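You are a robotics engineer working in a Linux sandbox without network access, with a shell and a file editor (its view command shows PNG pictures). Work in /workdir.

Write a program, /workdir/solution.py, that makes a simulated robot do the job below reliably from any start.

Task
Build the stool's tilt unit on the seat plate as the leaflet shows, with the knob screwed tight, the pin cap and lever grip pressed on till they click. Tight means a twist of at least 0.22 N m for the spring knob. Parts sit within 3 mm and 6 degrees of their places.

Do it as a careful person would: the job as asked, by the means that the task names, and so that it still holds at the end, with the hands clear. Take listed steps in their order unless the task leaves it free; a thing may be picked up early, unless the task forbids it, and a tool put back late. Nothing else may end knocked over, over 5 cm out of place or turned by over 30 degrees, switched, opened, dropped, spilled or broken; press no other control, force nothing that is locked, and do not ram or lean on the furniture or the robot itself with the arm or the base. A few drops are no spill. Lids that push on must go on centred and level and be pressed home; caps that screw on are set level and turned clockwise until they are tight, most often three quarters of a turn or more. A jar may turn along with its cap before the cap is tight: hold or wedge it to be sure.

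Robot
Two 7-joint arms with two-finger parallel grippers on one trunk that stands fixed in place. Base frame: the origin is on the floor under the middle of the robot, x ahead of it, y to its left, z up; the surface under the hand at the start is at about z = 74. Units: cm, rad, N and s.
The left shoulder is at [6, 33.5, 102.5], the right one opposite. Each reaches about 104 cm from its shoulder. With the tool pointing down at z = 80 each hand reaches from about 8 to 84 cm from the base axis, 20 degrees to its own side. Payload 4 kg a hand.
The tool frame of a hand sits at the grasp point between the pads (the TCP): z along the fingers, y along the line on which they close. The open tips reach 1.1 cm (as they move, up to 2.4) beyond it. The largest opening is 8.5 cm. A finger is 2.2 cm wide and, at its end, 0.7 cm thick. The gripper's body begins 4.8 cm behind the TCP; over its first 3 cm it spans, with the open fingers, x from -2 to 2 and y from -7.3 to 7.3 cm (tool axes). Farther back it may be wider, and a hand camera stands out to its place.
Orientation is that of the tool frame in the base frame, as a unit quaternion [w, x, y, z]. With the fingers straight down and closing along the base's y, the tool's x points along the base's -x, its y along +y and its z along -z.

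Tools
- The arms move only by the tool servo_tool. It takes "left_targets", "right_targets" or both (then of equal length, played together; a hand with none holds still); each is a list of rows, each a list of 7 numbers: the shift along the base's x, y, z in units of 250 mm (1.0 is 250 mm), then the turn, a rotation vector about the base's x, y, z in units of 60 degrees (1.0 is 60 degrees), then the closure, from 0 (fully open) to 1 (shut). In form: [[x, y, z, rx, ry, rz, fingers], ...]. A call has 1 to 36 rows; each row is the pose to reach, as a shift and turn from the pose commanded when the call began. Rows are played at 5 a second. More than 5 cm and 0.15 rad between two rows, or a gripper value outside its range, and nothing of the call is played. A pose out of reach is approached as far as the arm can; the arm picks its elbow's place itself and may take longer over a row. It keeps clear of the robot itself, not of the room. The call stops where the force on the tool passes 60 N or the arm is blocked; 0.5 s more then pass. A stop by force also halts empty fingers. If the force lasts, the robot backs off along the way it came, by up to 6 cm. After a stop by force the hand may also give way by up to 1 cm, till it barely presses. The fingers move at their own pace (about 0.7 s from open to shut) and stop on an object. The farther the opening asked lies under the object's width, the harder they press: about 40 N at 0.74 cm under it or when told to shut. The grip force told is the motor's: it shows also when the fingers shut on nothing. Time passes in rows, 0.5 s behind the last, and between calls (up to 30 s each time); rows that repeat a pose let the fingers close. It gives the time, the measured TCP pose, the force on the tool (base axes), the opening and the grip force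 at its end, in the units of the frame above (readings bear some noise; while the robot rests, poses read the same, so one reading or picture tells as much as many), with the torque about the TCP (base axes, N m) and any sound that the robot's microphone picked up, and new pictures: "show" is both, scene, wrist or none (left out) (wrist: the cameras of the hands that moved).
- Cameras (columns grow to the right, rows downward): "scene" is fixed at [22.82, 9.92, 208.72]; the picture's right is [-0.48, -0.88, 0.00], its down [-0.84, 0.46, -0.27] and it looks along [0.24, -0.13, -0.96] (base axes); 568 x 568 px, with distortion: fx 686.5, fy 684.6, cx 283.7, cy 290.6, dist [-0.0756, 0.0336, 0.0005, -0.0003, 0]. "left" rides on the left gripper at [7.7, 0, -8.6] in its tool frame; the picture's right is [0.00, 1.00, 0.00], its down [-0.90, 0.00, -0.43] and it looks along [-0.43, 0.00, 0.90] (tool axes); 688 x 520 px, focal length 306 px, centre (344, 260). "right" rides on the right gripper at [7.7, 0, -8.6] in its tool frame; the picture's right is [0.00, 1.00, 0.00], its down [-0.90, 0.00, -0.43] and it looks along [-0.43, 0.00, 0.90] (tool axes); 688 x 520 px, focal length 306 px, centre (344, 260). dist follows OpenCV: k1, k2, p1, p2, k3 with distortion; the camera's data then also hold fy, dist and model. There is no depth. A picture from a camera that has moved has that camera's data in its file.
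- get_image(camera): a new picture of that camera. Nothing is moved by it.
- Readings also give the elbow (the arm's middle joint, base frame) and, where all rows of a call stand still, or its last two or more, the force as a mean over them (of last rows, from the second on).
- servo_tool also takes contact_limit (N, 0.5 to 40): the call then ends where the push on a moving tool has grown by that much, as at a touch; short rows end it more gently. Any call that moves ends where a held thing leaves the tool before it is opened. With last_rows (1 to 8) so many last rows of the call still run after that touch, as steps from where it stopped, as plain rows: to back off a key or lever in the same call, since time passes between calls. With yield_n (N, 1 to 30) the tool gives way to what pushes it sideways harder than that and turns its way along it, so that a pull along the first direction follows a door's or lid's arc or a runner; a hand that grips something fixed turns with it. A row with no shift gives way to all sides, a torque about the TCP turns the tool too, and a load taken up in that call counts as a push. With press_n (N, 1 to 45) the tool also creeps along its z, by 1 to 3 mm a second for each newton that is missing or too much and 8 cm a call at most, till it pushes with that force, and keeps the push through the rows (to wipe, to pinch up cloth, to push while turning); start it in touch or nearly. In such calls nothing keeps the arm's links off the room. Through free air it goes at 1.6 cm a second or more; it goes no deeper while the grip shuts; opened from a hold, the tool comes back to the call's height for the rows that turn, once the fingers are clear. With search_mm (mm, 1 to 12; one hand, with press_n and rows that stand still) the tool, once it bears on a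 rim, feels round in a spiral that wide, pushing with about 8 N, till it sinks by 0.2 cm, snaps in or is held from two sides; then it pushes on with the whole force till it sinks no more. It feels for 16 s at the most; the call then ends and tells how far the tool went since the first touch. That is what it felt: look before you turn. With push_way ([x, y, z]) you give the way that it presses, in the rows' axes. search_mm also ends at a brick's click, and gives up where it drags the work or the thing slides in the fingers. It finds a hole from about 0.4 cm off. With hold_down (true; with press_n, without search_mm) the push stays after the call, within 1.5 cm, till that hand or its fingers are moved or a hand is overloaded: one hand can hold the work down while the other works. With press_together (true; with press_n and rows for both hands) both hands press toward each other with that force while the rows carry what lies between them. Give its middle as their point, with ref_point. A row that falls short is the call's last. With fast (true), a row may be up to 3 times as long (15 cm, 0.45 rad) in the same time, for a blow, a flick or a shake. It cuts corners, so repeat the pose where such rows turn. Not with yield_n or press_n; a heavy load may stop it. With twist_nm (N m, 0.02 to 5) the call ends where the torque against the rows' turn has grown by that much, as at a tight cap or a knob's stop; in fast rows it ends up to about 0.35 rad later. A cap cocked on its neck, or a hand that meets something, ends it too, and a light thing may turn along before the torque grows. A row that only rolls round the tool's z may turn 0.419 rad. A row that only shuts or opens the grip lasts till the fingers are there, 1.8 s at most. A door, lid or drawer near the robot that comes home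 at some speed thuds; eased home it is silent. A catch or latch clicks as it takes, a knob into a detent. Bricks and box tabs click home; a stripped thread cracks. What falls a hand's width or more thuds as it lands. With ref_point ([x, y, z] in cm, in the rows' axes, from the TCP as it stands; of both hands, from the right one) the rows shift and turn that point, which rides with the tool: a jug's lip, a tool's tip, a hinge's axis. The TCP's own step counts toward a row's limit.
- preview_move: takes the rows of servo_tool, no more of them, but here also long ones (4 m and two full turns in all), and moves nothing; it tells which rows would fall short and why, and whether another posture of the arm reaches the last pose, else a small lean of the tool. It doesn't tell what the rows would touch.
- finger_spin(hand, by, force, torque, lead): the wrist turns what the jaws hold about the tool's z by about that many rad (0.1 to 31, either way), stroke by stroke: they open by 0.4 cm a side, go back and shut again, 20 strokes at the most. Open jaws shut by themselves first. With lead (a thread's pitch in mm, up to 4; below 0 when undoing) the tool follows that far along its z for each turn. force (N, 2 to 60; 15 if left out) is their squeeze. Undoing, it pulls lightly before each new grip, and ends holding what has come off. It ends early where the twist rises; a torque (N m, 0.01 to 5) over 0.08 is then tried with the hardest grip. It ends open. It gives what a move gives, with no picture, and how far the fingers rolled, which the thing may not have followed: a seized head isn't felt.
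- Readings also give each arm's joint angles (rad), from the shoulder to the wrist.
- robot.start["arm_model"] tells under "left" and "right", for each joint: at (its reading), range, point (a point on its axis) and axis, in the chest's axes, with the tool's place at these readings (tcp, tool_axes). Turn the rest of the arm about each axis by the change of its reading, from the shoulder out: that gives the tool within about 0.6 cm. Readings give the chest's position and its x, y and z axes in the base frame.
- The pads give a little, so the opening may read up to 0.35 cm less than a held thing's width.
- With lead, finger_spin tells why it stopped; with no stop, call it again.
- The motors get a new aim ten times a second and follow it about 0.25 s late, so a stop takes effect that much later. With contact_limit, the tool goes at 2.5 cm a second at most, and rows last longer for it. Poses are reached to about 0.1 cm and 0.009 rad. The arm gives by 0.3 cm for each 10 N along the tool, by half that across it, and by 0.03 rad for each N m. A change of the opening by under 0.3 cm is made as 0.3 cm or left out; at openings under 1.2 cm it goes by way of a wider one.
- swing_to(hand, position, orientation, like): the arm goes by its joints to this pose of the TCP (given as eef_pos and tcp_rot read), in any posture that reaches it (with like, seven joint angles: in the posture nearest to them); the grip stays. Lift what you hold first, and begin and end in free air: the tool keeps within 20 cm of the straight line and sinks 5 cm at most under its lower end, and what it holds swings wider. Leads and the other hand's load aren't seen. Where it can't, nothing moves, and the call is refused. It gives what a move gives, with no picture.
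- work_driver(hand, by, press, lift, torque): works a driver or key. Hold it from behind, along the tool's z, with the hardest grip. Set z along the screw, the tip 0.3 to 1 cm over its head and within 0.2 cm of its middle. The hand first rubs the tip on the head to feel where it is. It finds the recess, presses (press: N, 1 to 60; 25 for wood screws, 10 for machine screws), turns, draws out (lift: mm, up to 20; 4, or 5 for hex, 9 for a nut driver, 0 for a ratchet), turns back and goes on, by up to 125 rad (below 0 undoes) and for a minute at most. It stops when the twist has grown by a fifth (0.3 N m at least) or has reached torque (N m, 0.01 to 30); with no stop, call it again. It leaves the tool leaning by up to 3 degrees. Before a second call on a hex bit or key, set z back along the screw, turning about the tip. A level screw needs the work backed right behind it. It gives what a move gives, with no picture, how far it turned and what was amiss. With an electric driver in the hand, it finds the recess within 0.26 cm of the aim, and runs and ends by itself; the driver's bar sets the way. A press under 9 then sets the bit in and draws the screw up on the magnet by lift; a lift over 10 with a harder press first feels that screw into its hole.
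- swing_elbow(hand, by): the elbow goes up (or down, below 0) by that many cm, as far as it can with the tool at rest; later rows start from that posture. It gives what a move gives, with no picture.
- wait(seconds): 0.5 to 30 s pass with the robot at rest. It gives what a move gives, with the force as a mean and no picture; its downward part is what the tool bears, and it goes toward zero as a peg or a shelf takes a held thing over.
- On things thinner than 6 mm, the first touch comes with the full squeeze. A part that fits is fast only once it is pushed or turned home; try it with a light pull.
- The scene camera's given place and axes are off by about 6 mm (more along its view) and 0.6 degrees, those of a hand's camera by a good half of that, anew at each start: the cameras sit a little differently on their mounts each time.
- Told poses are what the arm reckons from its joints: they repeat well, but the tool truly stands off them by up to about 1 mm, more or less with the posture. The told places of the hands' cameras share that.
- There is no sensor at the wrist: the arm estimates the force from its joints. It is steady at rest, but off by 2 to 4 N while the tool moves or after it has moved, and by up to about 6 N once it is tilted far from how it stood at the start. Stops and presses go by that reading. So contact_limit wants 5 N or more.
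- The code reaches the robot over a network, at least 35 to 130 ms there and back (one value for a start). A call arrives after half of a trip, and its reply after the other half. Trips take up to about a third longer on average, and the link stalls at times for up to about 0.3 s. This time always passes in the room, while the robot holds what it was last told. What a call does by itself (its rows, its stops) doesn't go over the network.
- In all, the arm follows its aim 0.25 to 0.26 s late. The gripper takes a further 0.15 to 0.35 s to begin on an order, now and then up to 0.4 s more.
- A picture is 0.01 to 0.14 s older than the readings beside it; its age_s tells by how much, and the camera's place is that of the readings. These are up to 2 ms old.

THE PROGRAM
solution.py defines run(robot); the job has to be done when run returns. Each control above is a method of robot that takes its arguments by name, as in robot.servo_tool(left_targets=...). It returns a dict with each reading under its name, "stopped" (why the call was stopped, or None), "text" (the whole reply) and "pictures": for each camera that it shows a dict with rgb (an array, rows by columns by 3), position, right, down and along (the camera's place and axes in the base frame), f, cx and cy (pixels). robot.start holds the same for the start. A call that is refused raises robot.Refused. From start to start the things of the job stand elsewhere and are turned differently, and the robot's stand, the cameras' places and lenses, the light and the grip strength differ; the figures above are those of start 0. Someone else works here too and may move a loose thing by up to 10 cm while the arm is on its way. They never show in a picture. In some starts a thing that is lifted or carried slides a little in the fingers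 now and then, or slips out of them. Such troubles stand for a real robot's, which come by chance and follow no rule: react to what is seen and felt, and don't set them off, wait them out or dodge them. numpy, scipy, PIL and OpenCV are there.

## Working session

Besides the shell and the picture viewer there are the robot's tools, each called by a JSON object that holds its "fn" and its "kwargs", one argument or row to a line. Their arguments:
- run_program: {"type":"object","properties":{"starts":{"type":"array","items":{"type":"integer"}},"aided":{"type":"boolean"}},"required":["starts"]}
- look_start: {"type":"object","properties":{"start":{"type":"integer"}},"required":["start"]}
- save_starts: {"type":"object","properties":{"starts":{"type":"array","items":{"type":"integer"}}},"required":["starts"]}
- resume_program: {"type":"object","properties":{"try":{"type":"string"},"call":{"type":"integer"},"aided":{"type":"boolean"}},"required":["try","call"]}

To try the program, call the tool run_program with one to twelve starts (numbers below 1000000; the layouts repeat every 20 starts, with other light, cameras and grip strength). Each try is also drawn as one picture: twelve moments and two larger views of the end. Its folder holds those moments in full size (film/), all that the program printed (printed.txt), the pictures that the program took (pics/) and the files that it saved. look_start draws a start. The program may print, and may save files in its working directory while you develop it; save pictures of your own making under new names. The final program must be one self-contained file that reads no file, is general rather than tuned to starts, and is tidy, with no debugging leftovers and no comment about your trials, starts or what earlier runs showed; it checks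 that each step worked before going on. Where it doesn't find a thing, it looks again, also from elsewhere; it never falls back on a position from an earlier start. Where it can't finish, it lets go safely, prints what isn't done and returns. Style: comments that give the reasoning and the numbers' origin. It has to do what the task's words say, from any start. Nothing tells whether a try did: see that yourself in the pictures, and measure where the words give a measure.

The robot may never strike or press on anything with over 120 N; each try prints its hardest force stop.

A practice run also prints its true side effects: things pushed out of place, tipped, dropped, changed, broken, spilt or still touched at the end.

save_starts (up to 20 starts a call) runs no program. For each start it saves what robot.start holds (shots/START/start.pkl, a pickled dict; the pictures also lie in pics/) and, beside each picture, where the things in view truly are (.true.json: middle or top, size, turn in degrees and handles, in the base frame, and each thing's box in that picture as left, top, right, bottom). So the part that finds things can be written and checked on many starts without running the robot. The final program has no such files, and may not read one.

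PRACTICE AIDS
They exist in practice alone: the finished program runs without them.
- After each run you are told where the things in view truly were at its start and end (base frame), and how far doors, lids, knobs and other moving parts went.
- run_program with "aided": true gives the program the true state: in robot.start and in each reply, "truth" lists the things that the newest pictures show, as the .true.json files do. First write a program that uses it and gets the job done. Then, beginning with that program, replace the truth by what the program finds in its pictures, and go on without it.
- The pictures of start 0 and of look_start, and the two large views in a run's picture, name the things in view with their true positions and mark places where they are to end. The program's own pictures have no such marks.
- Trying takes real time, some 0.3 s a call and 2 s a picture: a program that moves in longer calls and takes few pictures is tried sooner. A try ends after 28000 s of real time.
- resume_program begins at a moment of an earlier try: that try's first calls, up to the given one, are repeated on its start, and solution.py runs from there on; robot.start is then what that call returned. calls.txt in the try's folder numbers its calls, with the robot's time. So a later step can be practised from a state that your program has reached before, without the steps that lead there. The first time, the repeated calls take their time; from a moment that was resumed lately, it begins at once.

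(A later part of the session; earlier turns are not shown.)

```bash
cd /workdir; ls -la . src dev runs; wc -l src/*.py
```

```text
.:
total 68
drwxr-xr-x  8 agent agent 4096 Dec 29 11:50 .
drwxr-xr-x 22 root  root  4096 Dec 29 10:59 ..
drwxr-xr-x  3 agent agent 4096 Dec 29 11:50 dev
drwxr-xr-x  2 agent agent 4096 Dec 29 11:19 pics
drwxr-xr-x 10 agent agent 4096 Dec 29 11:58 runs
drwxr-xr-x 22 agent agent 4096 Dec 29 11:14 shots
-rw-r--r--  1 agent agent  227 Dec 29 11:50 solution.py
drwxr-xr-x  2 agent agent 4096 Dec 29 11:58 src
drwxr-xr-x  3 agent agent 4096 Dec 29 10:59 start0
-rw-r--r--  1 agent agent  818 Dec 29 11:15 t1.py
-rw-r--r--  1 agent agent 1422 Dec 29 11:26 t2.py
-rw-r--r--  1 agent agent  922 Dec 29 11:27 t3.py
-rw-r--r--  1 agent agent 1611 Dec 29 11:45 t4.py
-rw-r--r--  1 agent agent 2161 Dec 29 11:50 t5.py
-rw-r--r--  1 agent agent  767 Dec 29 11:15 tab.py
-rw-r--r--  1 agent agent  779 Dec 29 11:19 tab2.py

dev:
total 88
drwxr-xr-x 3 agent agent  4096 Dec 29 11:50 .
drwxr-xr-x 8 agent agent  4096 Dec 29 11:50 ..
drwxr-xr-x 2 agent agent  4096 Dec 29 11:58 __pycache__
-rw-r--r-- 1 agent agent  3862 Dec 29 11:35 base.py
-rwxr-xr-x 1 agent agent    58 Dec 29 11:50 build.sh
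-rw-r--r-- 1 agent agent 11432 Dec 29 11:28 eng.py
-rw-r--r-- 1 agent agent   455 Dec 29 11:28 fix0.pkl
-rw-r--r-- 1 agent agent   455 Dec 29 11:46 fix6.pkl
-rw-r--r-- 1 agent agent  3133 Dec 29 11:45 geo.py
-rw-r--r-- 1 agent agent  1700 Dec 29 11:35 kin.py
-rw-r--r-- 1 agent agent 29212 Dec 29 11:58 main.py
-rw-r--r-- 1 agent agent   668 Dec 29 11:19 mont.py
-rw-r--r-- 1 agent agent  1105 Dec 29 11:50 rec.py

runs:
total 40
drwxr-xr-x 10 agent agent 4096 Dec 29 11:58 .
drwxr-xr-x  8 agent agent 4096 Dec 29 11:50 ..
drwxr-xr-x  3 agent agent 4096 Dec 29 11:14 002_start1
drwxr-xr-x  4 agent agent 4096 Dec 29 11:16 003_start0
drwxr-xr-x  4 agent agent 4096 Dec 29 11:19 004_start3
drwxr-xr-x  4 agent agent 4096 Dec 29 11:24 005_start0
drwxr-xr-x  4 agent agent 4096 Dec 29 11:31 006_start6
drwxr-xr-x  4 agent agent 4096 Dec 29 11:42 007_start6
drwxr-xr-x  4 agent agent 4096 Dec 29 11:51 008_start4
drwxr-xr-x  4 agent agent 4096 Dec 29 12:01 009_start4

src:
total 44
drwxr-xr-x 2 agent agent  4096 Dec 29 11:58 .
drwxr-xr-x 8 agent agent  4096 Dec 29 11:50 ..
-rw-r--r-- 1 agent agent 10296 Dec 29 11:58 a_shapes.py
-rw-r--r-- 1 agent agent  7737 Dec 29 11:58 b_arm.py
-rw-r--r-- 1 agent agent  8383 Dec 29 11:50 c_view.py
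-rw-r--r-- 1 agent agent  2796 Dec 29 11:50 e_job.py
  222 src/a_shapes.py
  154 src/b_arm.py
  151 src/c_view.py
   60 src/e_job.py
  587 total
```

```bash
cd /workdir; cat src/a_shapes.py src/b_arm.py
```

```text
"""Builds the stool's tilt unit on the seat plate, in the leaflet's order.

Every part is found by fitting its outline to the hand cameras' pictures. Just before a part goes
in, one picture shows both it and the plate, so that the errors of arm and camera mount cancel;
the last millimetre is left to touch. Lengths are in cm, poses are 4 x 4 matrices in the base frame.
"""
import itertools

import cv2
import numpy as np
from scipy.spatial import ConvexHull
from scipy.spatial.transform import Rotation

inv, norm, rad = np.linalg.inv, np.linalg.norm, np.radians
EX, EY, UP = np.eye(3)
HANDS = ("left", "right")
SIDE = {"left": 1, "right": -1}
OTHER = {"left": "right", "right": "left"}


class Trouble(Exception):
    """A step did not work out; the text says what was seen or felt."""


# ---------------------------------------------------------------- geometry

def unit(v):
    v = np.asarray(v, float)
    return v / np.maximum(norm(v, axis=-1, keepdims=True), 1e-12)


def turn(vector):
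    return Rotation.from_rotvec(vector).as_matrix()


def rotvec(R):
    return Rotation.from_matrix(R).as_rotvec()


def pose(p=(0, 0, 0), R=np.eye(3)):
    T = np.eye(4)
    T[:3, :3], T[:3, 3] = R, p
    return T


def twist(x):
    return pose(x[:3], turn(x[3:]))


def apply(T, X):
    return np.asarray(X) @ T[:3, :3].T + T[:3, 3]


def shifted(T, by):
    return pose(T[:3, 3] + by, T[:3, :3])


def angle(a, b):
    return np.degrees(np.arccos(np.clip(unit(a) @ unit(b), -1, 1)))


def swing(a, b):
    """The smallest rotation that takes direction a to direction b."""
    axis = np.cross(a, b)
    if norm(axis) < 1e-9:
        axis = np.cross(a, EX if abs(a[0]) < 0.9 else EY)
    return turn(unit(axis) * rad(angle(a, b)))


def step(x, low, high):
    """Rises from 0 at low to 1 at high."""
    return np.clip((x - low) / (high - low), 0, 1)


class Piece:
    """A solid or a hole round its own z: a profile of (radius, z), drawn out by `half` to a box."""

    def __init__(self, radius, z0, z1, bevel=(0, 0), at=(0, 0, 0), R=np.eye(3), half=(0, 0),
                 hole=False, foot=True):
        low = [(radius - bevel[0], z0)] if bevel[0] else []
        high = [(radius - bevel[1], z1)] if bevel[1] else []
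        self.profile = np.array(low + [(radius, z0 + bevel[0]), (radius, z1 - bevel[1])] + high)
        self.T, self.back = pose(at, R), inv(pose(at, R))
        self.half, self.hole = np.array(half, float), hole
        self.foot = foot  # whether the lowest rim shows as an edge of its own
        self.box = np.array([[*(-self.half - radius), z0], [*(self.half + radius), z1]])

    def contains(self, X):
        """Solids count as 0.2 mm thinner, so that no edge is hidden by its own face."""
        Y, skin = apply(self.back, X), -0.02 if self.hole else 0.02
        r = norm(np.maximum(abs(Y[..., :2]) - self.half, 0), axis=-1)
        limit = np.interp(Y[..., 2], self.profile[:, 1], self.profile[:, 0]) - skin
        return (Y[..., 2] > self.box[0, 2] + skin) & (Y[..., 2] < self.box[1, 2] - skin) & (r <= limit)

    def edges(self):
        """Rows of point, tangent, the normals of the faces on both sides, length, and sharpness."""
        radius, pitch = self.profile[:, 0].max(), 0.15
        n = 8 if radius < 0.1 else 24 if radius < 0.7 else 40
        phi = (np.arange(n) + 0.5) * 2 * np.pi / n
        ray = lambda a: np.c_[np.cos(a), np.sin(a)]
        corner = np.sign(ray(phi)) * self.half
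        outward, centre, straight = [ray(phi)], [corner], [np.zeros(n)]
        for k, sign in itertools.product((0, 1), (1, -1)):
            count = int(np.ceil(2 * self.half[k] / pitch))
            d = np.zeros((count, 2))
            d[:, 1 - k] = sign
            c = d * self.half
            c[:, k] = ((np.arange(count) + 0.5) * 2 / max(count, 1) - 1) * self.half[k]
            outward.append(d), centre.append(c), straight.append(np.full(count, pitch))
        d, c, straight = map(np.concatenate, (outward, centre, straight))
        slope = np.diff(self.profile, axis=0)
        faces = np.vstack([[0, -1], unit(slope[:, ::-1] * [1, -1]) * (-1 if self.hole else 1), [0, 1]])
        spin = lambda d, face: np.c_[d * face[0], np.full(len(d), face[1])]
        rows = []
        for i, (r, z) in list(enumerate(self.profile))[0 if self.foot else 1:]:
            one = np.ones(len(d))
            rows.append(np.c_[c + d * r, z * one, -d[:, 1], d[:, 0], 0 * one, spin(d, faces[i]),
                              spin(d, faces[i + 1]), np.where(straight, straight, 2 * np.pi * r / n),
                              (1 - faces[i] @ faces[i + 1]) * one])
        for i in range(0 if self.hole else len(slope)):
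            count, one = int(round(slope[i, 1] / pitch)), np.ones(n)
            for k in range(count):
                r, z = self.profile[i] + slope[i] * (k + 0.5) / count
                rows.append(np.c_[corner + ray(phi) * r, z * one, spin(ray(phi), unit(slope[i])),
                                  spin(ray(phi - np.pi / n), faces[i + 1]),
                                  spin(ray(phi + np.pi / n), faces[i + 1]), pitch * one, 0 * one])
        E = np.vstack(rows)
        E[:, :12] = (E[:, :12].reshape(-1, 3) @ self.T[:3, :3].T).reshape(-1, 12)
        E[:, :3] += self.T[:3, 3]
        return E


class Shape:
    """Solids with holes in them, as edges for the cameras and as a cloud of points for the hands."""

    def __init__(self, *pieces):
        self.solids = [p for p in pieces if not p.hole]
        self.holes = [p for p in pieces if p.hole]
        self.E = np.vstack([p.edges() for p in pieces])
        self.radius = norm(self.E[:, :3], axis=1).max()
        self.cloud = self.E[np.unique((self.E[:, :3] / 0.25).round(), axis=0, return_index=True)[1], :3]

    def blocks(self, X, ways):
        """Which of the rays from the points X along `ways` run through the shape."""
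        hit = np.zeros(len(X), bool)
        for solid in self.solids:
            d = ways @ solid.T[:3, :3]
            t = (solid.box[:, None] - apply(solid.back, X)) / np.where(abs(d) < 1e-9, 1e-9, d)
            near, far = np.maximum(t.min(0).max(1), 0.08), t.max(0).min(1)
            i = np.flatnonzero((near < far) & ~hit)
            if len(i):
                t = np.linspace(near[i], far[i], 26 if self.holes else 8, axis=1)[:, 1:-1, None]
                P = X[i, None] + ways[i, None] * t
                inside = solid.contains(P)
                for hole in self.holes:
                    inside &= ~hole.contains(P)
                hit[i] = inside.any(1)
        return hit

    def outline(self, eye):
        """The edges seen from eye, and for each whether it is a contour (else it is a crease)."""
        sight = eye - self.E[:, :3]
        a, b = (np.einsum("ij,ij->i", sight, self.E[:, k:k + 3]) > 0 for k in (6, 9))
        i = np.flatnonzero((a != b) | (a & b & (self.E[:, 13] > 0.25)))
        i = i[~self.blocks(self.E[i, :3], unit(sight[i]))]
        return self.E[i], (a != b)[i]


class Body:
    """A shape at a pose. `slack` says how well the pose is known: cm and rad along and about `axes`."""

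    def __init__(self, shape, T, slack=(0.001,) * 6, axes=np.eye(3)):
        self.shape, self.T, self.slack, self.axes = shape, T.copy(), np.array(slack, float), axes

    def hides(self, X, eye):
        return self.shape.blocks(apply(inv(self.T), X), unit(eye - X) @ self.T[:3, :3])

    def cloud(self):
        return apply(self.T, self.shape.cloud)


# ---------------------------------------------------------------- the kit
# All sizes were measured on the parts with the calibrated hand cameras, to about 0.02 cm. The plate's
# frame lies under its middle, on the board: x points to the leaflet and y to the left.

ALONG_Y = turn([-np.pi / 2, 0, 0])  # lays a part's own z along y
SHEET, STUD_X, STUD_TOP, PEG_X, PEG_Y, PEG_TOP = 0.3, -6.5, 10.8, 6.6, 1.48, 1.12
PIVOT_Z, LUG_Y, LUG_TOP = 2.8, 3.03, 4.67
POCKET_X, LEVER_X = 4.3, 7.3  # from the housing's middle
BOARD = np.array([[-19, -31], [41, 31]])  # its corners; it is 0.9 thick
BOARD_THICK = 0.9

PLATE = Shape(
    Piece(1.6, 0, SHEET, half=(8.4, 6.39), foot=False),
    Piece(0.39, SHEET, STUD_TOP, (0, 0.19), (STUD_X, 0, 0), foot=False),
    *[Piece(0.35, 0, SHEET, at=(8.01 * i, 6.2 * j, 0), hole=True, foot=False) for i in (1, -1) for j in (1, -1)],
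    *[piece for j in (1, -1) for piece in (
        Piece(0.39, SHEET, PEG_TOP, (0, 0.12), (PEG_X, PEG_Y * j, 0), foot=False),
        Piece(0.03, SHEET, 4.3, at=(0, 2.85 * j, 0), half=(1.78, 0.15), foot=False),
        Piece(0.03, 4.3, LUG_TOP, at=(0, 2.99 * j, 0), half=(1.78, 0.01), foot=False),
        Piece(0.535, -0.18, 0.18, at=(0, 2.85 * j, PIVOT_Z + 0.03), R=ALONG_Y, hole=True))])

# Each part's frame lies in its middle. Its z points up in the finished unit, or left for those that lie.
SHAPES = {
    "stop": Shape(Piece(0.99, -0.5, 0.5, (0.08, 0.08)), Piece(0.48, -0.5, 0.5, hole=True)),
    "housing": Shape(Piece(0.52, -1.5, 1.5, half=(7.98, 2.08)),
                     Piece(0.44, -1.5, 1.5, at=(-6, 0, 0), hole=True),
                     Piece(1.73, -0.5, 1.5, at=(POCKET_X, 0, 0), hole=True, foot=False),
                     Piece(0.53, -2.6, 2.6, at=(0.5, 0, 0), R=ALONG_Y, hole=True),
                     Piece(0.44, -1.7, 2.6, at=(LEVER_X, 0, 0), R=ALONG_Y.T, hole=True, foot=False)),
    "pin": Shape(Piece(0.495, -4.3, 3.1, (0.19, 0)), Piece(0.89, 3.1, 4.3, (0.05, 0.05))),
    "cap": Shape(Piece(0.89, -0.8, 0.8, (0.28, 0)), Piece(0.53, -0.4, 0.8, hole=True, foot=False)),
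    "sleeve": Shape(Piece(1.7, -2, 2, (0.15, 0.15)), Piece(1.4, -2, 2, hole=True)),
    "seat": Shape(Piece(1.89, -0.7, 0.1, (0.05, 0.05)), Piece(0.99, 0.1, 0.7, (0, 0.06), foot=False),
                  Piece(0.44, -0.7, 0.7, hole=True)),
    "spring": Shape(Piece(1.52, -1.8, 1.8, (0.1, 0.1)), Piece(1.1, -1.8, 1.8, hole=True)),
    "disc": Shape(Piece(1.79, -0.15, 0.15), Piece(0.46, -0.15, 0.15, hole=True)),
    "knob": Shape(Piece(2.24, -1.3, 0.65, (0.1, 0.1)), Piece(1.98, 0.65, 1.3, (0, 0.35), foot=False),
                  Piece(0.45, -0.6, 1.3, R=turn([np.pi, 0, 0]), hole=True, foot=False)),
    "rod": Shape(Piece(0.39, -7, 7, (0.15, 0.15)), Piece(0.63, 2.42, 2.8)),
    "grip": Shape(Piece(0.88, -2.1, 2.1, (0.29, 0.06)), Piece(0.5, 0, 2.1, hole=True, foot=False)),
}


# ---------------------------------------------------------------- arms and hands
# Link lengths follow from robot.start["arm_model"]; the small offsets between the axes are left out,
# since the model serves only to choose poses and postures.

SHOULDER, UPPER_ARM, FOREARM, WRIST = np.array([6, 33.5, 102.5]), 42.1, 31.45, 30.95
POINTING_DOWN = np.diag([-1.0, 1, -1])
OPEN = 8.5
CAMERA = pose([7.68, 0, -8.56], turn([0, -rad(25.5), 0]) @ turn([0, 0, np.pi / 2]))  # in the tool frame


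def aimed(yaw, lean_x=0, lean_y=0):
    """A tool that points down, is turned by yaw and leans its tips toward +x and +y (degrees)."""
    return turn(rad([lean_y, -lean_x, 0])) @ turn([0, 0, rad(yaw)]) @ POINTING_DOWN


def mirrored(hand, T):
    M = np.diag([1, SIDE[hand], 1, 1])
    return M @ T @ M


def tool_at(hand, q):
    R, p = np.eye(3), SHOULDER
    for roll, bend, length in ((-q[0], q[1], UPPER_ARM), (q[2], q[3], FOREARM), (q[4], q[5], WRIST)):
        R = R @ turn(roll * UP) @ turn(bend * EY)
        p = p + length * R[:, 2]
    return mirrored(hand, pose(p, R @ turn((q[6] + np.pi) * UP)))


def posture(hand, T):
    """The best elbow-up joint angles for a tool pose, and their strain: under 1 is easy, over 6 too hard."""
    T = mirrored(hand, T)
    z = T[:3, 2]
    wrist = T[:3, 3] - WRIST * z - SHOULDER
    reach = norm(wrist)
    if not 30 < reach < UPPER_ARM + FOREARM - 0.1:
        return None, np.inf
    w = wrist / reach
    out = unit(np.cross(UP, w))
    swivel = rad(np.arange(0, 61, 10))[:, None]
    c = (UPPER_ARM ** 2 + reach ** 2 - FOREARM ** 2) / (2 * UPPER_ARM * reach)
    upper = c * w + np.sqrt(1 - c * c) * (np.cos(swivel) * np.cross(w, out) + np.sin(swivel) * out)
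    fore = (wrist - UPPER_ARM * upper) / FOREARM
    a2, a4, a6 = unit(np.cross(UP, upper)), unit(np.cross(upper, fore)), unit(np.cross(fore, z))
    about = lambda axis, a, b: np.arctan2((np.cross(a, b) * axis).sum(-1), (a * b).sum(-1))
    q = np.c_[-np.arctan2(upper[:, 1], upper[:, 0]), np.arccos(upper[:, 2]), about(upper, a2, a4),
              about(a4, upper, fore), about(fore, a4, a6), about(a6, fore, z), about(z, a6, -T[:3, 1])]
    # Joints 4, 6 and 7 end at 2.53, 2.04 and 3.05; a straight elbow or wrist is singular.
    excess = np.c_[(abs(q[:, 6]) - 2.6) / 0.17, (0.65 - q[:, 5]) / 0.15, (q[:, 5] - 1.7) / 0.12,
                   (0.7 - q[:, 3]) / 0.2, (q[:, 3] - 2.1) / 0.15, (abs(q[:, 4]) - 1.5) / 0.4]
    strain = (np.maximum(excess, 0) ** 2).sum(1) + (swivel[:, 0] - 0.4) ** 2
    return q[strain.argmin()], strain.min()


def fingertip(width):
    """How far the tips reach beyond the TCP: they swing on 5.7 cm links, from 1.1 to 2.4."""
    return 1.1 + np.sqrt(5.7 ** 2 - (width / 2 - 0.6) ** 2) - np.sqrt(5.7 ** 2 - (OPEN / 2 - 0.6) ** 2)


class Gripper:
    """The hand at one opening, as convex blocks in the tool frame, measured with the other hand's camera."""
    known = {}

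    def __init__(self, width):
        t, y = fingertip(width), width / 2
        slab = lambda x0, x1, outline: np.array([(x, a, b) for x in (x0, x1) for a, b in outline])
        box = lambda x0, x1, y, z0, z1: slab(x0, x1, [(-y, z0), (-y, z1), (y, z0), (y, z1)])
        finger = [slab(-1.1, 1.1, [(y, t), (y + 0.75, t), (y + 1.35, t - 0.75), (y + 1.35, t - 3.8), (y, t - 3.8)]),
                  slab(-1.9, 1.9, [(y + 0.3, t - 4), (y + 1.5, t - 4), (2.1, -8.5), (0.7, -8.5)]),
                  slab(-1.5, 1.5, [(y + 1, t - 4), (y + 3.3, t - 4.7), (7.1, -7.2), (6.8, -8.4), (3, -9)])]
        pairs = [block * [1, side, 1] for block in finger for side in (1, -1)]
        self.blocks = pairs + [slab(-1.5, 1.5, [(-4.2, -8.4), (-1.4, -4.8), (1.4, -4.8), (4.2, -8.4)]),  # palm
                               box(-5.7, -3, 1.8, -12.3, -8.4), box(3, 10, 1.8, -13, -8.3),  # plug, camera
                               box(-3.9, 3.9, 3.9, -35, -10), box(3, 8.3, 4.8, -16.5, -13)]  # wrist
        self.planes = [np.unique(ConvexHull(b).equations.round(6), axis=0) for b in self.blocks]

    @classmethod
    def at(cls, width):
        width = round(float(width), 1)
        if width not in cls.known:
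            cls.known[width] = cls(width)
        return cls.known[width]

    def hides(self, X, eye, margin):
        """Which points (tool frame) lie behind the fingers or the palm, grown by margin, as seen from eye."""
        hidden = np.zeros(len(X), bool)
        for planes in self.planes[:7]:
            a, b = (P @ planes[:, :3].T + planes[:, 3] - margin for P in (eye, X))
            t = a / np.where(abs(a - b) < 1e-9, 1e-9, a - b)
            hidden |= np.where(b < a, t, 0).max(1).clip(0) < np.where(b < a, 1, t).min(1).clip(None, 1)
        return hidden

    def gaps(self, X):
        """How near the points (tool frame) come to the fingers' ends, and to the rest of the hand."""
        gap = [(X @ planes[:, :3].T + planes[:, 3]).max(1).min(initial=9) for planes in self.planes]
        return min(gap[:2]), min(gap[2:])


class Arm:
    """One arm's moves. It remembers the pose last commanded, since the rows count from there."""

    def __init__(self, robot, hand):
        self.robot, self.hand = robot, hand
        self.read(robot.start)
        self.aim, self.asked = self.T, self.width
        self.mount = np.zeros(6)  # how the camera truly sits, as a twist from where it is told to sit
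        self.held = self.in_hand = None  # the part in the fingers, and its pose in the tool frame

    def read(self, reply):
        w, x, y, z = reply[self.hand + "_tcp_rot"]
        self.T = pose(reply[self.hand + "_eef_pos"], Rotation.from_quat([x, y, z, w]).as_matrix())
        self.q = np.array(reply[self.hand + "_joint angles"])
        self.width = reply[self.hand + "_gripper_width"]
        self.force = np.array(reply[self.hand + "_wrist_force"])
        self.reply = reply
        return reply

    def rows(self, poses):
        closure = float(np.clip(1 - self.asked / OPEN, 0, 1))
        return [[*((T[:3, 3] - self.aim[:3, 3]) / 25).tolist(),
                 *(rotvec(T[:3, :3] @ self.aim[:3, :3].T) / rad(60)).tolist(), closure] for T in poses]

    def play(self, poses, **options):
        """Runs through the poses; returns why it was stopped, or None."""
        for first in range(0, len(poses), 18):  # 18 rows turn by less than half a turn
            part = poses[first:first + 18]
            self.read(self.robot.servo_tool(**{self.hand + "_targets": self.rows(part)}, **options))
            astray = norm(self.T[:3, 3] - part[-1][:3, 3]) > 0.6
            self.aim = self.T if self.reply["stopped"] or astray or "press_n" in options else part[-1]
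            if self.reply["stopped"]:
                break
        return self.reply["stopped"]

    def line(self, T, pace=3.0, rest=0, **options):
        """Straight to T, at `pace` cm a row, then `rest` rows at a stand."""
        shift, spin = T[:3, 3] - self.aim[:3, 3], rotvec(T[:3, :3] @ self.aim[:3, :3].T)
        n = int(max(norm(shift) / pace, norm(spin) / 0.12)) + 1
        return self.play([pose(self.aim[:3, 3] + shift * k / n, turn(spin * k / n) @ self.aim[:3, :3])
                          for k in range(1, n + 1)] + [T] * rest, **options)

    def nudge(self, by, pace=3.0, **options):
        return self.line(shifted(self.aim, by), pace, **options)

    def grip(self, width):
        self.asked = width
        self.play([self.aim] * 3)

    def swing_to(self, T):
        q, _ = posture(self.hand, T)
        x, y, z, w = Rotation.from_matrix(T[:3, :3]).as_quat().tolist()
        self.read(self.robot.swing_to(hand=self.hand, position=T[:3, 3].tolist(), orientation=[w, x, y, z],
                                      like=q.tolist()))
        self.aim = self.T if self.reply["stopped"] else T
```

```bash
cd /workdir; cat src/c_view.py src/e_job.py; cat dev/build.sh dev/rec.py dev/mont.py solution.py
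```

```text
# ---------------------------------------------------------------- pictures

class View:
    """One picture of a hand camera, with the camera's pose and the hand that hides some of it."""

    def __init__(self, picture, hand, width, mount):
        self.rgb, self.hand, self.gripper = picture["rgb"], hand, Gripper.at(width)
        self.f = np.array([picture["f"], picture.get("fy", picture["f"])])
        self.centre = np.array([picture["cx"], picture["cy"]]) - 0.5
        if "dist" in picture:
            K = np.array([[self.f[0], 0, self.centre[0]], [0, self.f[1], self.centre[1]], [0, 0, 1]])
            self.rgb = cv2.undistort(self.rgb, K, np.array(picture["dist"], float))
        self.smooth = cv2.GaussianBlur(self.rgb.astype("f4"), (0, 0), 0.7)
        u, _, vt = np.linalg.svd(np.array([picture[k] for k in ("right", "down", "along")]).T)
        self.told = pose(picture["position"], u @ vt)
        self.told_tool = self.told @ inv(CAMERA)
        self.mount, self.error = mount, np.zeros(6)  # the camera's own offset, and the arm's at this pose
        self.maps = {}
        self.place()

    def place(self):
        self.T = self.told @ twist(self.error) @ twist(self.mount)
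        self.tool = self.told @ twist(self.error) @ inv(CAMERA)
        self.back, self.eye = inv(self.T), self.T[:3, 3]

    def pixel(self, X):
        Y = apply(self.back, X)
        return Y[..., :2] / np.maximum(Y[..., 2:], 1) * self.f + self.centre

    def inside(self, uv):
        return ((uv > 2) & (uv < np.array(self.rgb.shape[1::-1]) - 3)).all(-1)

    def sees(self, X, others=(), margin=0.15):
        to_tool = inv(self.tool)
        seen = self.inside(self.pixel(X)) & ~self.gripper.hides(apply(to_tool, X), apply(to_tool, self.eye), margin)
        for body in others:
            seen[seen] = ~body.hides(X[seen], self.eye)
        return seen

    def match(self, body, reach, others=()):
        """Looks for each visible edge of the body within `reach` pixels to both sides of where it should be."""
        E, contour = body.shape.outline(apply(inv(body.T), self.eye))
        X = apply(body.T, E[:, :3])
        seen = self.sees(X, [b for b in others if b is not body])
        if seen.sum() < 6:
            return None
        E, contour, X = E[seen], contour[seen], X[seen]
        uv = self.pixel(X)
        tangent = (self.pixel(X + 0.01 * E[:, 3:6] @ body.T[:3, :3].T) - uv) / 0.01
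        length, tangent = norm(tangent, axis=1) * E[:, 12], unit(tangent)
        normal = tangent[:, ::-1] * [-1, 1]
        offsets = np.arange(-reach - 1.5, reach + 1.6, 0.5)
        across = uv[:, None] + offsets[:, None] * normal[:, None]
        colour = sum(cv2.remap(self.smooth, (across + k * tangent[:, None]).astype("f4"), None, cv2.INTER_LINEAR,
                               borderMode=cv2.BORDER_REPLICATE) for k in (-1, 0, 1)) / 3
        slope = norm(colour[:, 2:] - colour[:, :-2], axis=2)
        before, here, after, offsets = slope[:, :-2], slope[:, 1:-1], slope[:, 2:], offsets[2:-2]
        merit = ((here >= before) & (here > after)) * np.sqrt(here) * np.exp(-(offsets / reach) ** 2)
        best = np.arange(len(X)), merit.argmax(1)
        found = merit[best] > 0
        miss = offsets[best[1]] + 0.25 * (after - before)[best] / np.maximum((2 * here - before - after)[best], 1e-6)
        clear = found * here[best] ** 2 / (here[best] ** 2 + 6 ** 2)  # grain gives about 3 levels a pixel
        Y = apply(self.back, X)
        gain = normal * self.f / Y[:, 2:]
        pull = np.c_[gain, -(gain * Y[:, :2]).sum(1) / Y[:, 2]]  # pixels for each cm along the camera's axes
        return dict(X=X, Y=Y, uv=uv, contour=contour, pull=pull, miss=miss * found, clear=clear,
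                    share=np.minimum(length, 3) / 3 * np.where(contour, 1, 0.4 * np.sqrt(E[:, 13])))


ARM_SLACK = np.array([0.06] * 3 + [0.002] * 3)  # the told poses are off by up to 1 mm
MOUNT_SLACK = np.array([0.35] * 3 + [0.007] * 3)


def adjust(views, bodies, reaches=(4, 3, 2, 1.5, 1.5), others=(), cameras=None, mounts=False):
    """Moves the bodies, within their slack, till their edges lie on those in the pictures.

    With `cameras` (a slack) each picture's pose may give too, and with `mounts` each camera's seat.
    It is a robust Gauss-Newton fit; an edge counts as found to 0.5 pixels.
    """
    starts, others = [b.T.copy() for b in bodies], [*bodies, *others]
    first_view, first_mount = len(bodies), len(bodies) + len(views)
    slot = lambda k: np.arange(6 * k, 6 * k + 6)
    for reach in reaches:
        H, g = np.zeros((6 * first_mount + 12,) * 2), np.zeros(6 * first_mount + 12)

        def prior(k, slack, offset, axes=np.eye(3)):
            A = np.kron(np.eye(2), axes) / slack
            H[np.ix_(slot(k), slot(k))] += A @ A.T
            g[slot(k)] -= A @ A.T @ offset

        for k, (body, start) in enumerate(zip(bodies, starts)):
            prior(k, body.slack, np.r_[body.T[:3, 3] - start[:3, 3], rotvec(body.T[:3, :3] @ start[:3, :3].T)], body.axes)
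        for k, view in enumerate(views):
            prior(first_view + k, *((1e-5, np.zeros(6)) if cameras is None else (cameras, view.error)))
        seats = {view.hand: view.mount for view in views}
        for k, hand in enumerate(HANDS):
            prior(first_mount + k, *((MOUNT_SLACK, seats[hand]) if mounts and hand in seats else (1e-5, np.zeros(6))))
        for (i, body), (k, view) in itertools.product(enumerate(bodies), enumerate(views)):
            m = view.match(body, reach, others)
            if m is not None:
                pull = m["pull"] @ view.T[:3, :3].T
                camera = -np.c_[m["pull"], np.cross(m["Y"], m["pull"])]
                J = np.c_[pull, np.cross(m["X"] - body.T[:3, 3], pull), camera, camera]
                weight = m["share"] * m["clear"] / (1 + (m["miss"] / (0.4 * reach)) ** 2) / 0.5 ** 2
                at = np.r_[slot(i), slot(first_view + k), slot(first_mount + HANDS.index(view.hand))]
                H[np.ix_(at, at)] += J.T @ (J * weight[:, None])
                g[at] += J.T @ (weight * m["miss"])
        x = np.linalg.solve(H, g).reshape(-1, 6)
        for body, dx in zip(bodies, x):
            body.T = pose(body.T[:3, 3] + dx[:3], turn(dx[3:]) @ body.T[:3, :3])
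        for hand in seats if mounts else ():
            seats[hand] += x[first_mount + HANDS.index(hand)]
        for view, dx in zip(views, x[first_view:]):
            view.error += dx
            view.place()


def agreement(views, body, others=()):
    """The share of the body's visible edges that the pictures show within a pixel, and how much edge that is."""
    found = [m for m in (view.match(body, 2, others) for view in views) if m is not None]
    total = sum(m["share"].sum() for m in found)
    good = sum((m["share"] * m["clear"] * np.exp(-(m["miss"] / 1.1) ** 2)).sum() for m in found)
    return good / max(total, 1e-6), total


def find_plate(views, height):
    """The plate's rough pose: where the top view is grey just inside its outline and wooden just outside."""
    cell = 0.4
    grid = np.stack(np.meshgrid(np.arange(35, 105, cell), np.arange(-50, 50, cell), height, indexing="ij"), -1)[:, :, 0]
    total, count = np.zeros(grid.shape[:2], "f4"), np.zeros(grid.shape[:2], "f4")
    for view in views:
        seen = view.sees(grid.reshape(-1, 3), margin=0.6).reshape(total.shape)
        colour = np.log(cv2.remap(view.smooth, view.pixel(grid).astype("f4"), None, cv2.INTER_LINEAR) + 8)
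        blue = colour[..., 2] - colour[..., 0]
        total += seen * step(blue - np.median(blue[seen]) if seen.any() else blue, -0.2, 0.5)
        count += seen
    grey = np.where(count > 0, total / np.maximum(count, 1), 0.4).astype("f4")
    x, y = np.mgrid[-36:37, -36:37] * cell
    best = (-np.inf, None)
    for yaw in rad(np.arange(-30, 31, 2)):
        u, v = x * np.cos(yaw) + y * np.sin(yaw), y * np.cos(yaw) - x * np.sin(yaw)
        sides = []
        for out, along in ((u - 10, v), (-u - 10, v), (v - 8, u), (-v - 8, u)):
            kernel = np.where((abs(out) < 1.5) & (abs(along) < 6.5), -np.sign(out), 0)
            sides.append(cv2.filter2D(grey, -1, (kernel / abs(kernel).sum()).astype("f4")))
        score = np.min(sides, 0) + np.mean(sides, 0)
        if score.max() > best[0]:
            best = score.max(), pose(grid.reshape(-1, 3)[score.argmax()] - SHEET * UP, turn(yaw * UP))
    return best[1]


class Job:
    def __init__(self, robot):
        self.robot = robot
        self.arms = {hand: Arm(robot, hand) for hand in HANDS}

    def picture(self, arm):
        reply = self.robot.get_image(camera=arm.hand)
        return View(reply["pictures"][arm.hand], arm.hand, arm.width, arm.mount)

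    def look(self, arm, eye, R):
        arm.swing_to(pose(eye - R @ CAMERA[:3, 3], R))
        arm.play([arm.aim] * 2)
        return self.picture(arm)

    def park(self, arm):
        arm.swing_to(pose([40, 42 * SIDE[arm.hand], 102], aimed(30 * SIDE[arm.hand])))

    def calibrate(self):
        for arm in self.arms.values():
            self.park(arm)
        self.views = views = []
        plate = None
        for arm in self.arms.values():
            s = SIDE[arm.hand]
            if plate is None:
                first = self.look(arm, np.array([46, 6 * s, 112]), aimed(0, 0, 0))
                plate = self.plate = Body(PLATE, find_plate([first], 74.9 + SHEET), (1, 1, 0.3, 0.002, 0.002, 0.05))
                adjust([first], [plate], (12, 8, 6, 4, 3, 2), cameras=MOUNT_SLACK)
                print("plate", plate.T[:3, 3], agreement([first], plate))
            at = lambda x, y, z: apply(plate.T, [x, y * s, z])
            for eye, R in ((at(-21, 21, 33), aimed(10 * s, 0, 0)), (at(-5, 15, 34), aimed(10 * s, 8, 0)),
                           (at(-4, -10, 28), aimed(110 * s, 15, -12 * s)), (at(-2, 16, 27), aimed(240 * s, 15, -15 * s))):
                print(posture(arm.hand, pose(eye - R @ CAMERA[:3, 3], R))[1])
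                views.append(self.look(arm, eye, R))
            R = aimed(10 * s, 0, 0)
            arm.swing_to(pose(at(-6, 5.5, 18), R))
            for w in (0, 2, 4):
                arm.grip(w)
                arm.line(pose(at(-6, 5.5, SHEET + fingertip(w) + 1.0), R), rest=2)
                print('before', arm.aim[:3, 3], arm.T[:3, 3], arm.force)
                stopped = arm.nudge(-1.8 * UP, 0.15, contact_limit=6)
                print(w, stopped, arm.width, arm.T[2, 3] - fingertip(w) - SHEET, arm.force)
                arm.read(self.robot.wait(seconds=0.5))
                print('   ', arm.T[2, 3] - fingertip(w) - SHEET, arm.force)
                arm.nudge(1.5 * UP)
            arm.nudge(15 * UP)
            arm.grip(OPEN)
            self.park(arm)
        self.solve()

    def solve(self):
        views, plate = self.views, self.plate
        adjust(views, [plate], (14, 10, 8, 6, 4, 3, 2), cameras=MOUNT_SLACK)
        adjust(views, [plate], (2, 2, 1.5), cameras=ARM_SLACK, mounts=True)
        print(plate.T[:3, 3], np.degrees(rotvec(plate.T[:3, :3])), [round(agreement([v], plate)[0], 2) for v in views])
        for arm in self.arms.values():
            print(arm.mount)
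        print(np.array([v.error for v in views]).round(3))
#!/bin/bash
cd /workdir; cat src/[a-z]_*.py > dev/main.py
"""recording wrapper for development"""
import pickle, numpy as np, time
np.set_printoptions(suppress=True,linewidth=200,precision=3)
class Rec:
    def __init__(s,robot,n0=0):
        s.r=robot; s.start=robot.start; s.Refused=robot.Refused; s.n=n0; s.truth=robot.start.get('truth'); s.log=open('log.txt','w')
    def __getattr__(s,k):
        if k.startswith('__'): raise AttributeError(k)
        f=getattr(s.r,k)
        def g(**kw):
            try: r=f(**kw)
            except s.Refused as e: s.log.write(f'-- REFUSED {k} {e}\n'); raise
            s.n+=1
            if r.get('truth'): s.truth=r['truth']
            short={a:(f'{len(b)} rows to {np.round(np.array(b[-1])*[25,25,25,60,60,60,1],2).tolist()}' if 'targets' in a else b) for a,b in kw.items()}
            s.log.write(f"## {s.n} {k} {short} stopped={r.get('stopped')}\n{r['text']}\n"); s.log.flush()
            return r
        return g
def hook(M):
    init=M.View.__init__
    def new(s,picture,hand,width,mount):
        init(s,picture,hand,width,mount); s.raw=({k:v for k,v in picture.items()},hand,width)
    M.View.__init__=new
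import sys,pickle,cv2,numpy as np
# usage: mont.py out cols flip files...
out,cols,flip=sys.argv[1],int(sys.argv[2]),int(sys.argv[3])
ims=[]
for f in sys.argv[4:]:
    im=pickle.load(open(f,'rb'))['rgb'][...,::-1] if f.endswith('pkl') else cv2.imread(f)
    im=np.ascontiguousarray(im[::-1,::-1] if flip else im)
    cv2.putText(im,f.split('/')[-1],(5,15),0,0.5,(0,255,255),1); ims.append(im)
H=max(i.shape[0] for i in ims);W=max(i.shape[1] for i in ims)
ims=[np.pad(i,((0,H-i.shape[0]),(0,W-i.shape[1]),(0,0))) for i in ims]
while len(ims)%cols: ims.append(np.zeros_like(ims[0]))
cv2.imwrite(out,np.vstack([np.hstack(ims[i:i+cols]) for i in range(0,len(ims),cols)]))
import sys,pickle; sys.path.insert(0,'/workdir/dev')
import main as M, rec
rec.hook(M)
def run(robot):
    r=rec.Rec(robot); j=M.Job(r); j.calibrate()
    pickle.dump(([v.raw for v in j.views],r.truth),open('survey.pkl','wb'))
```

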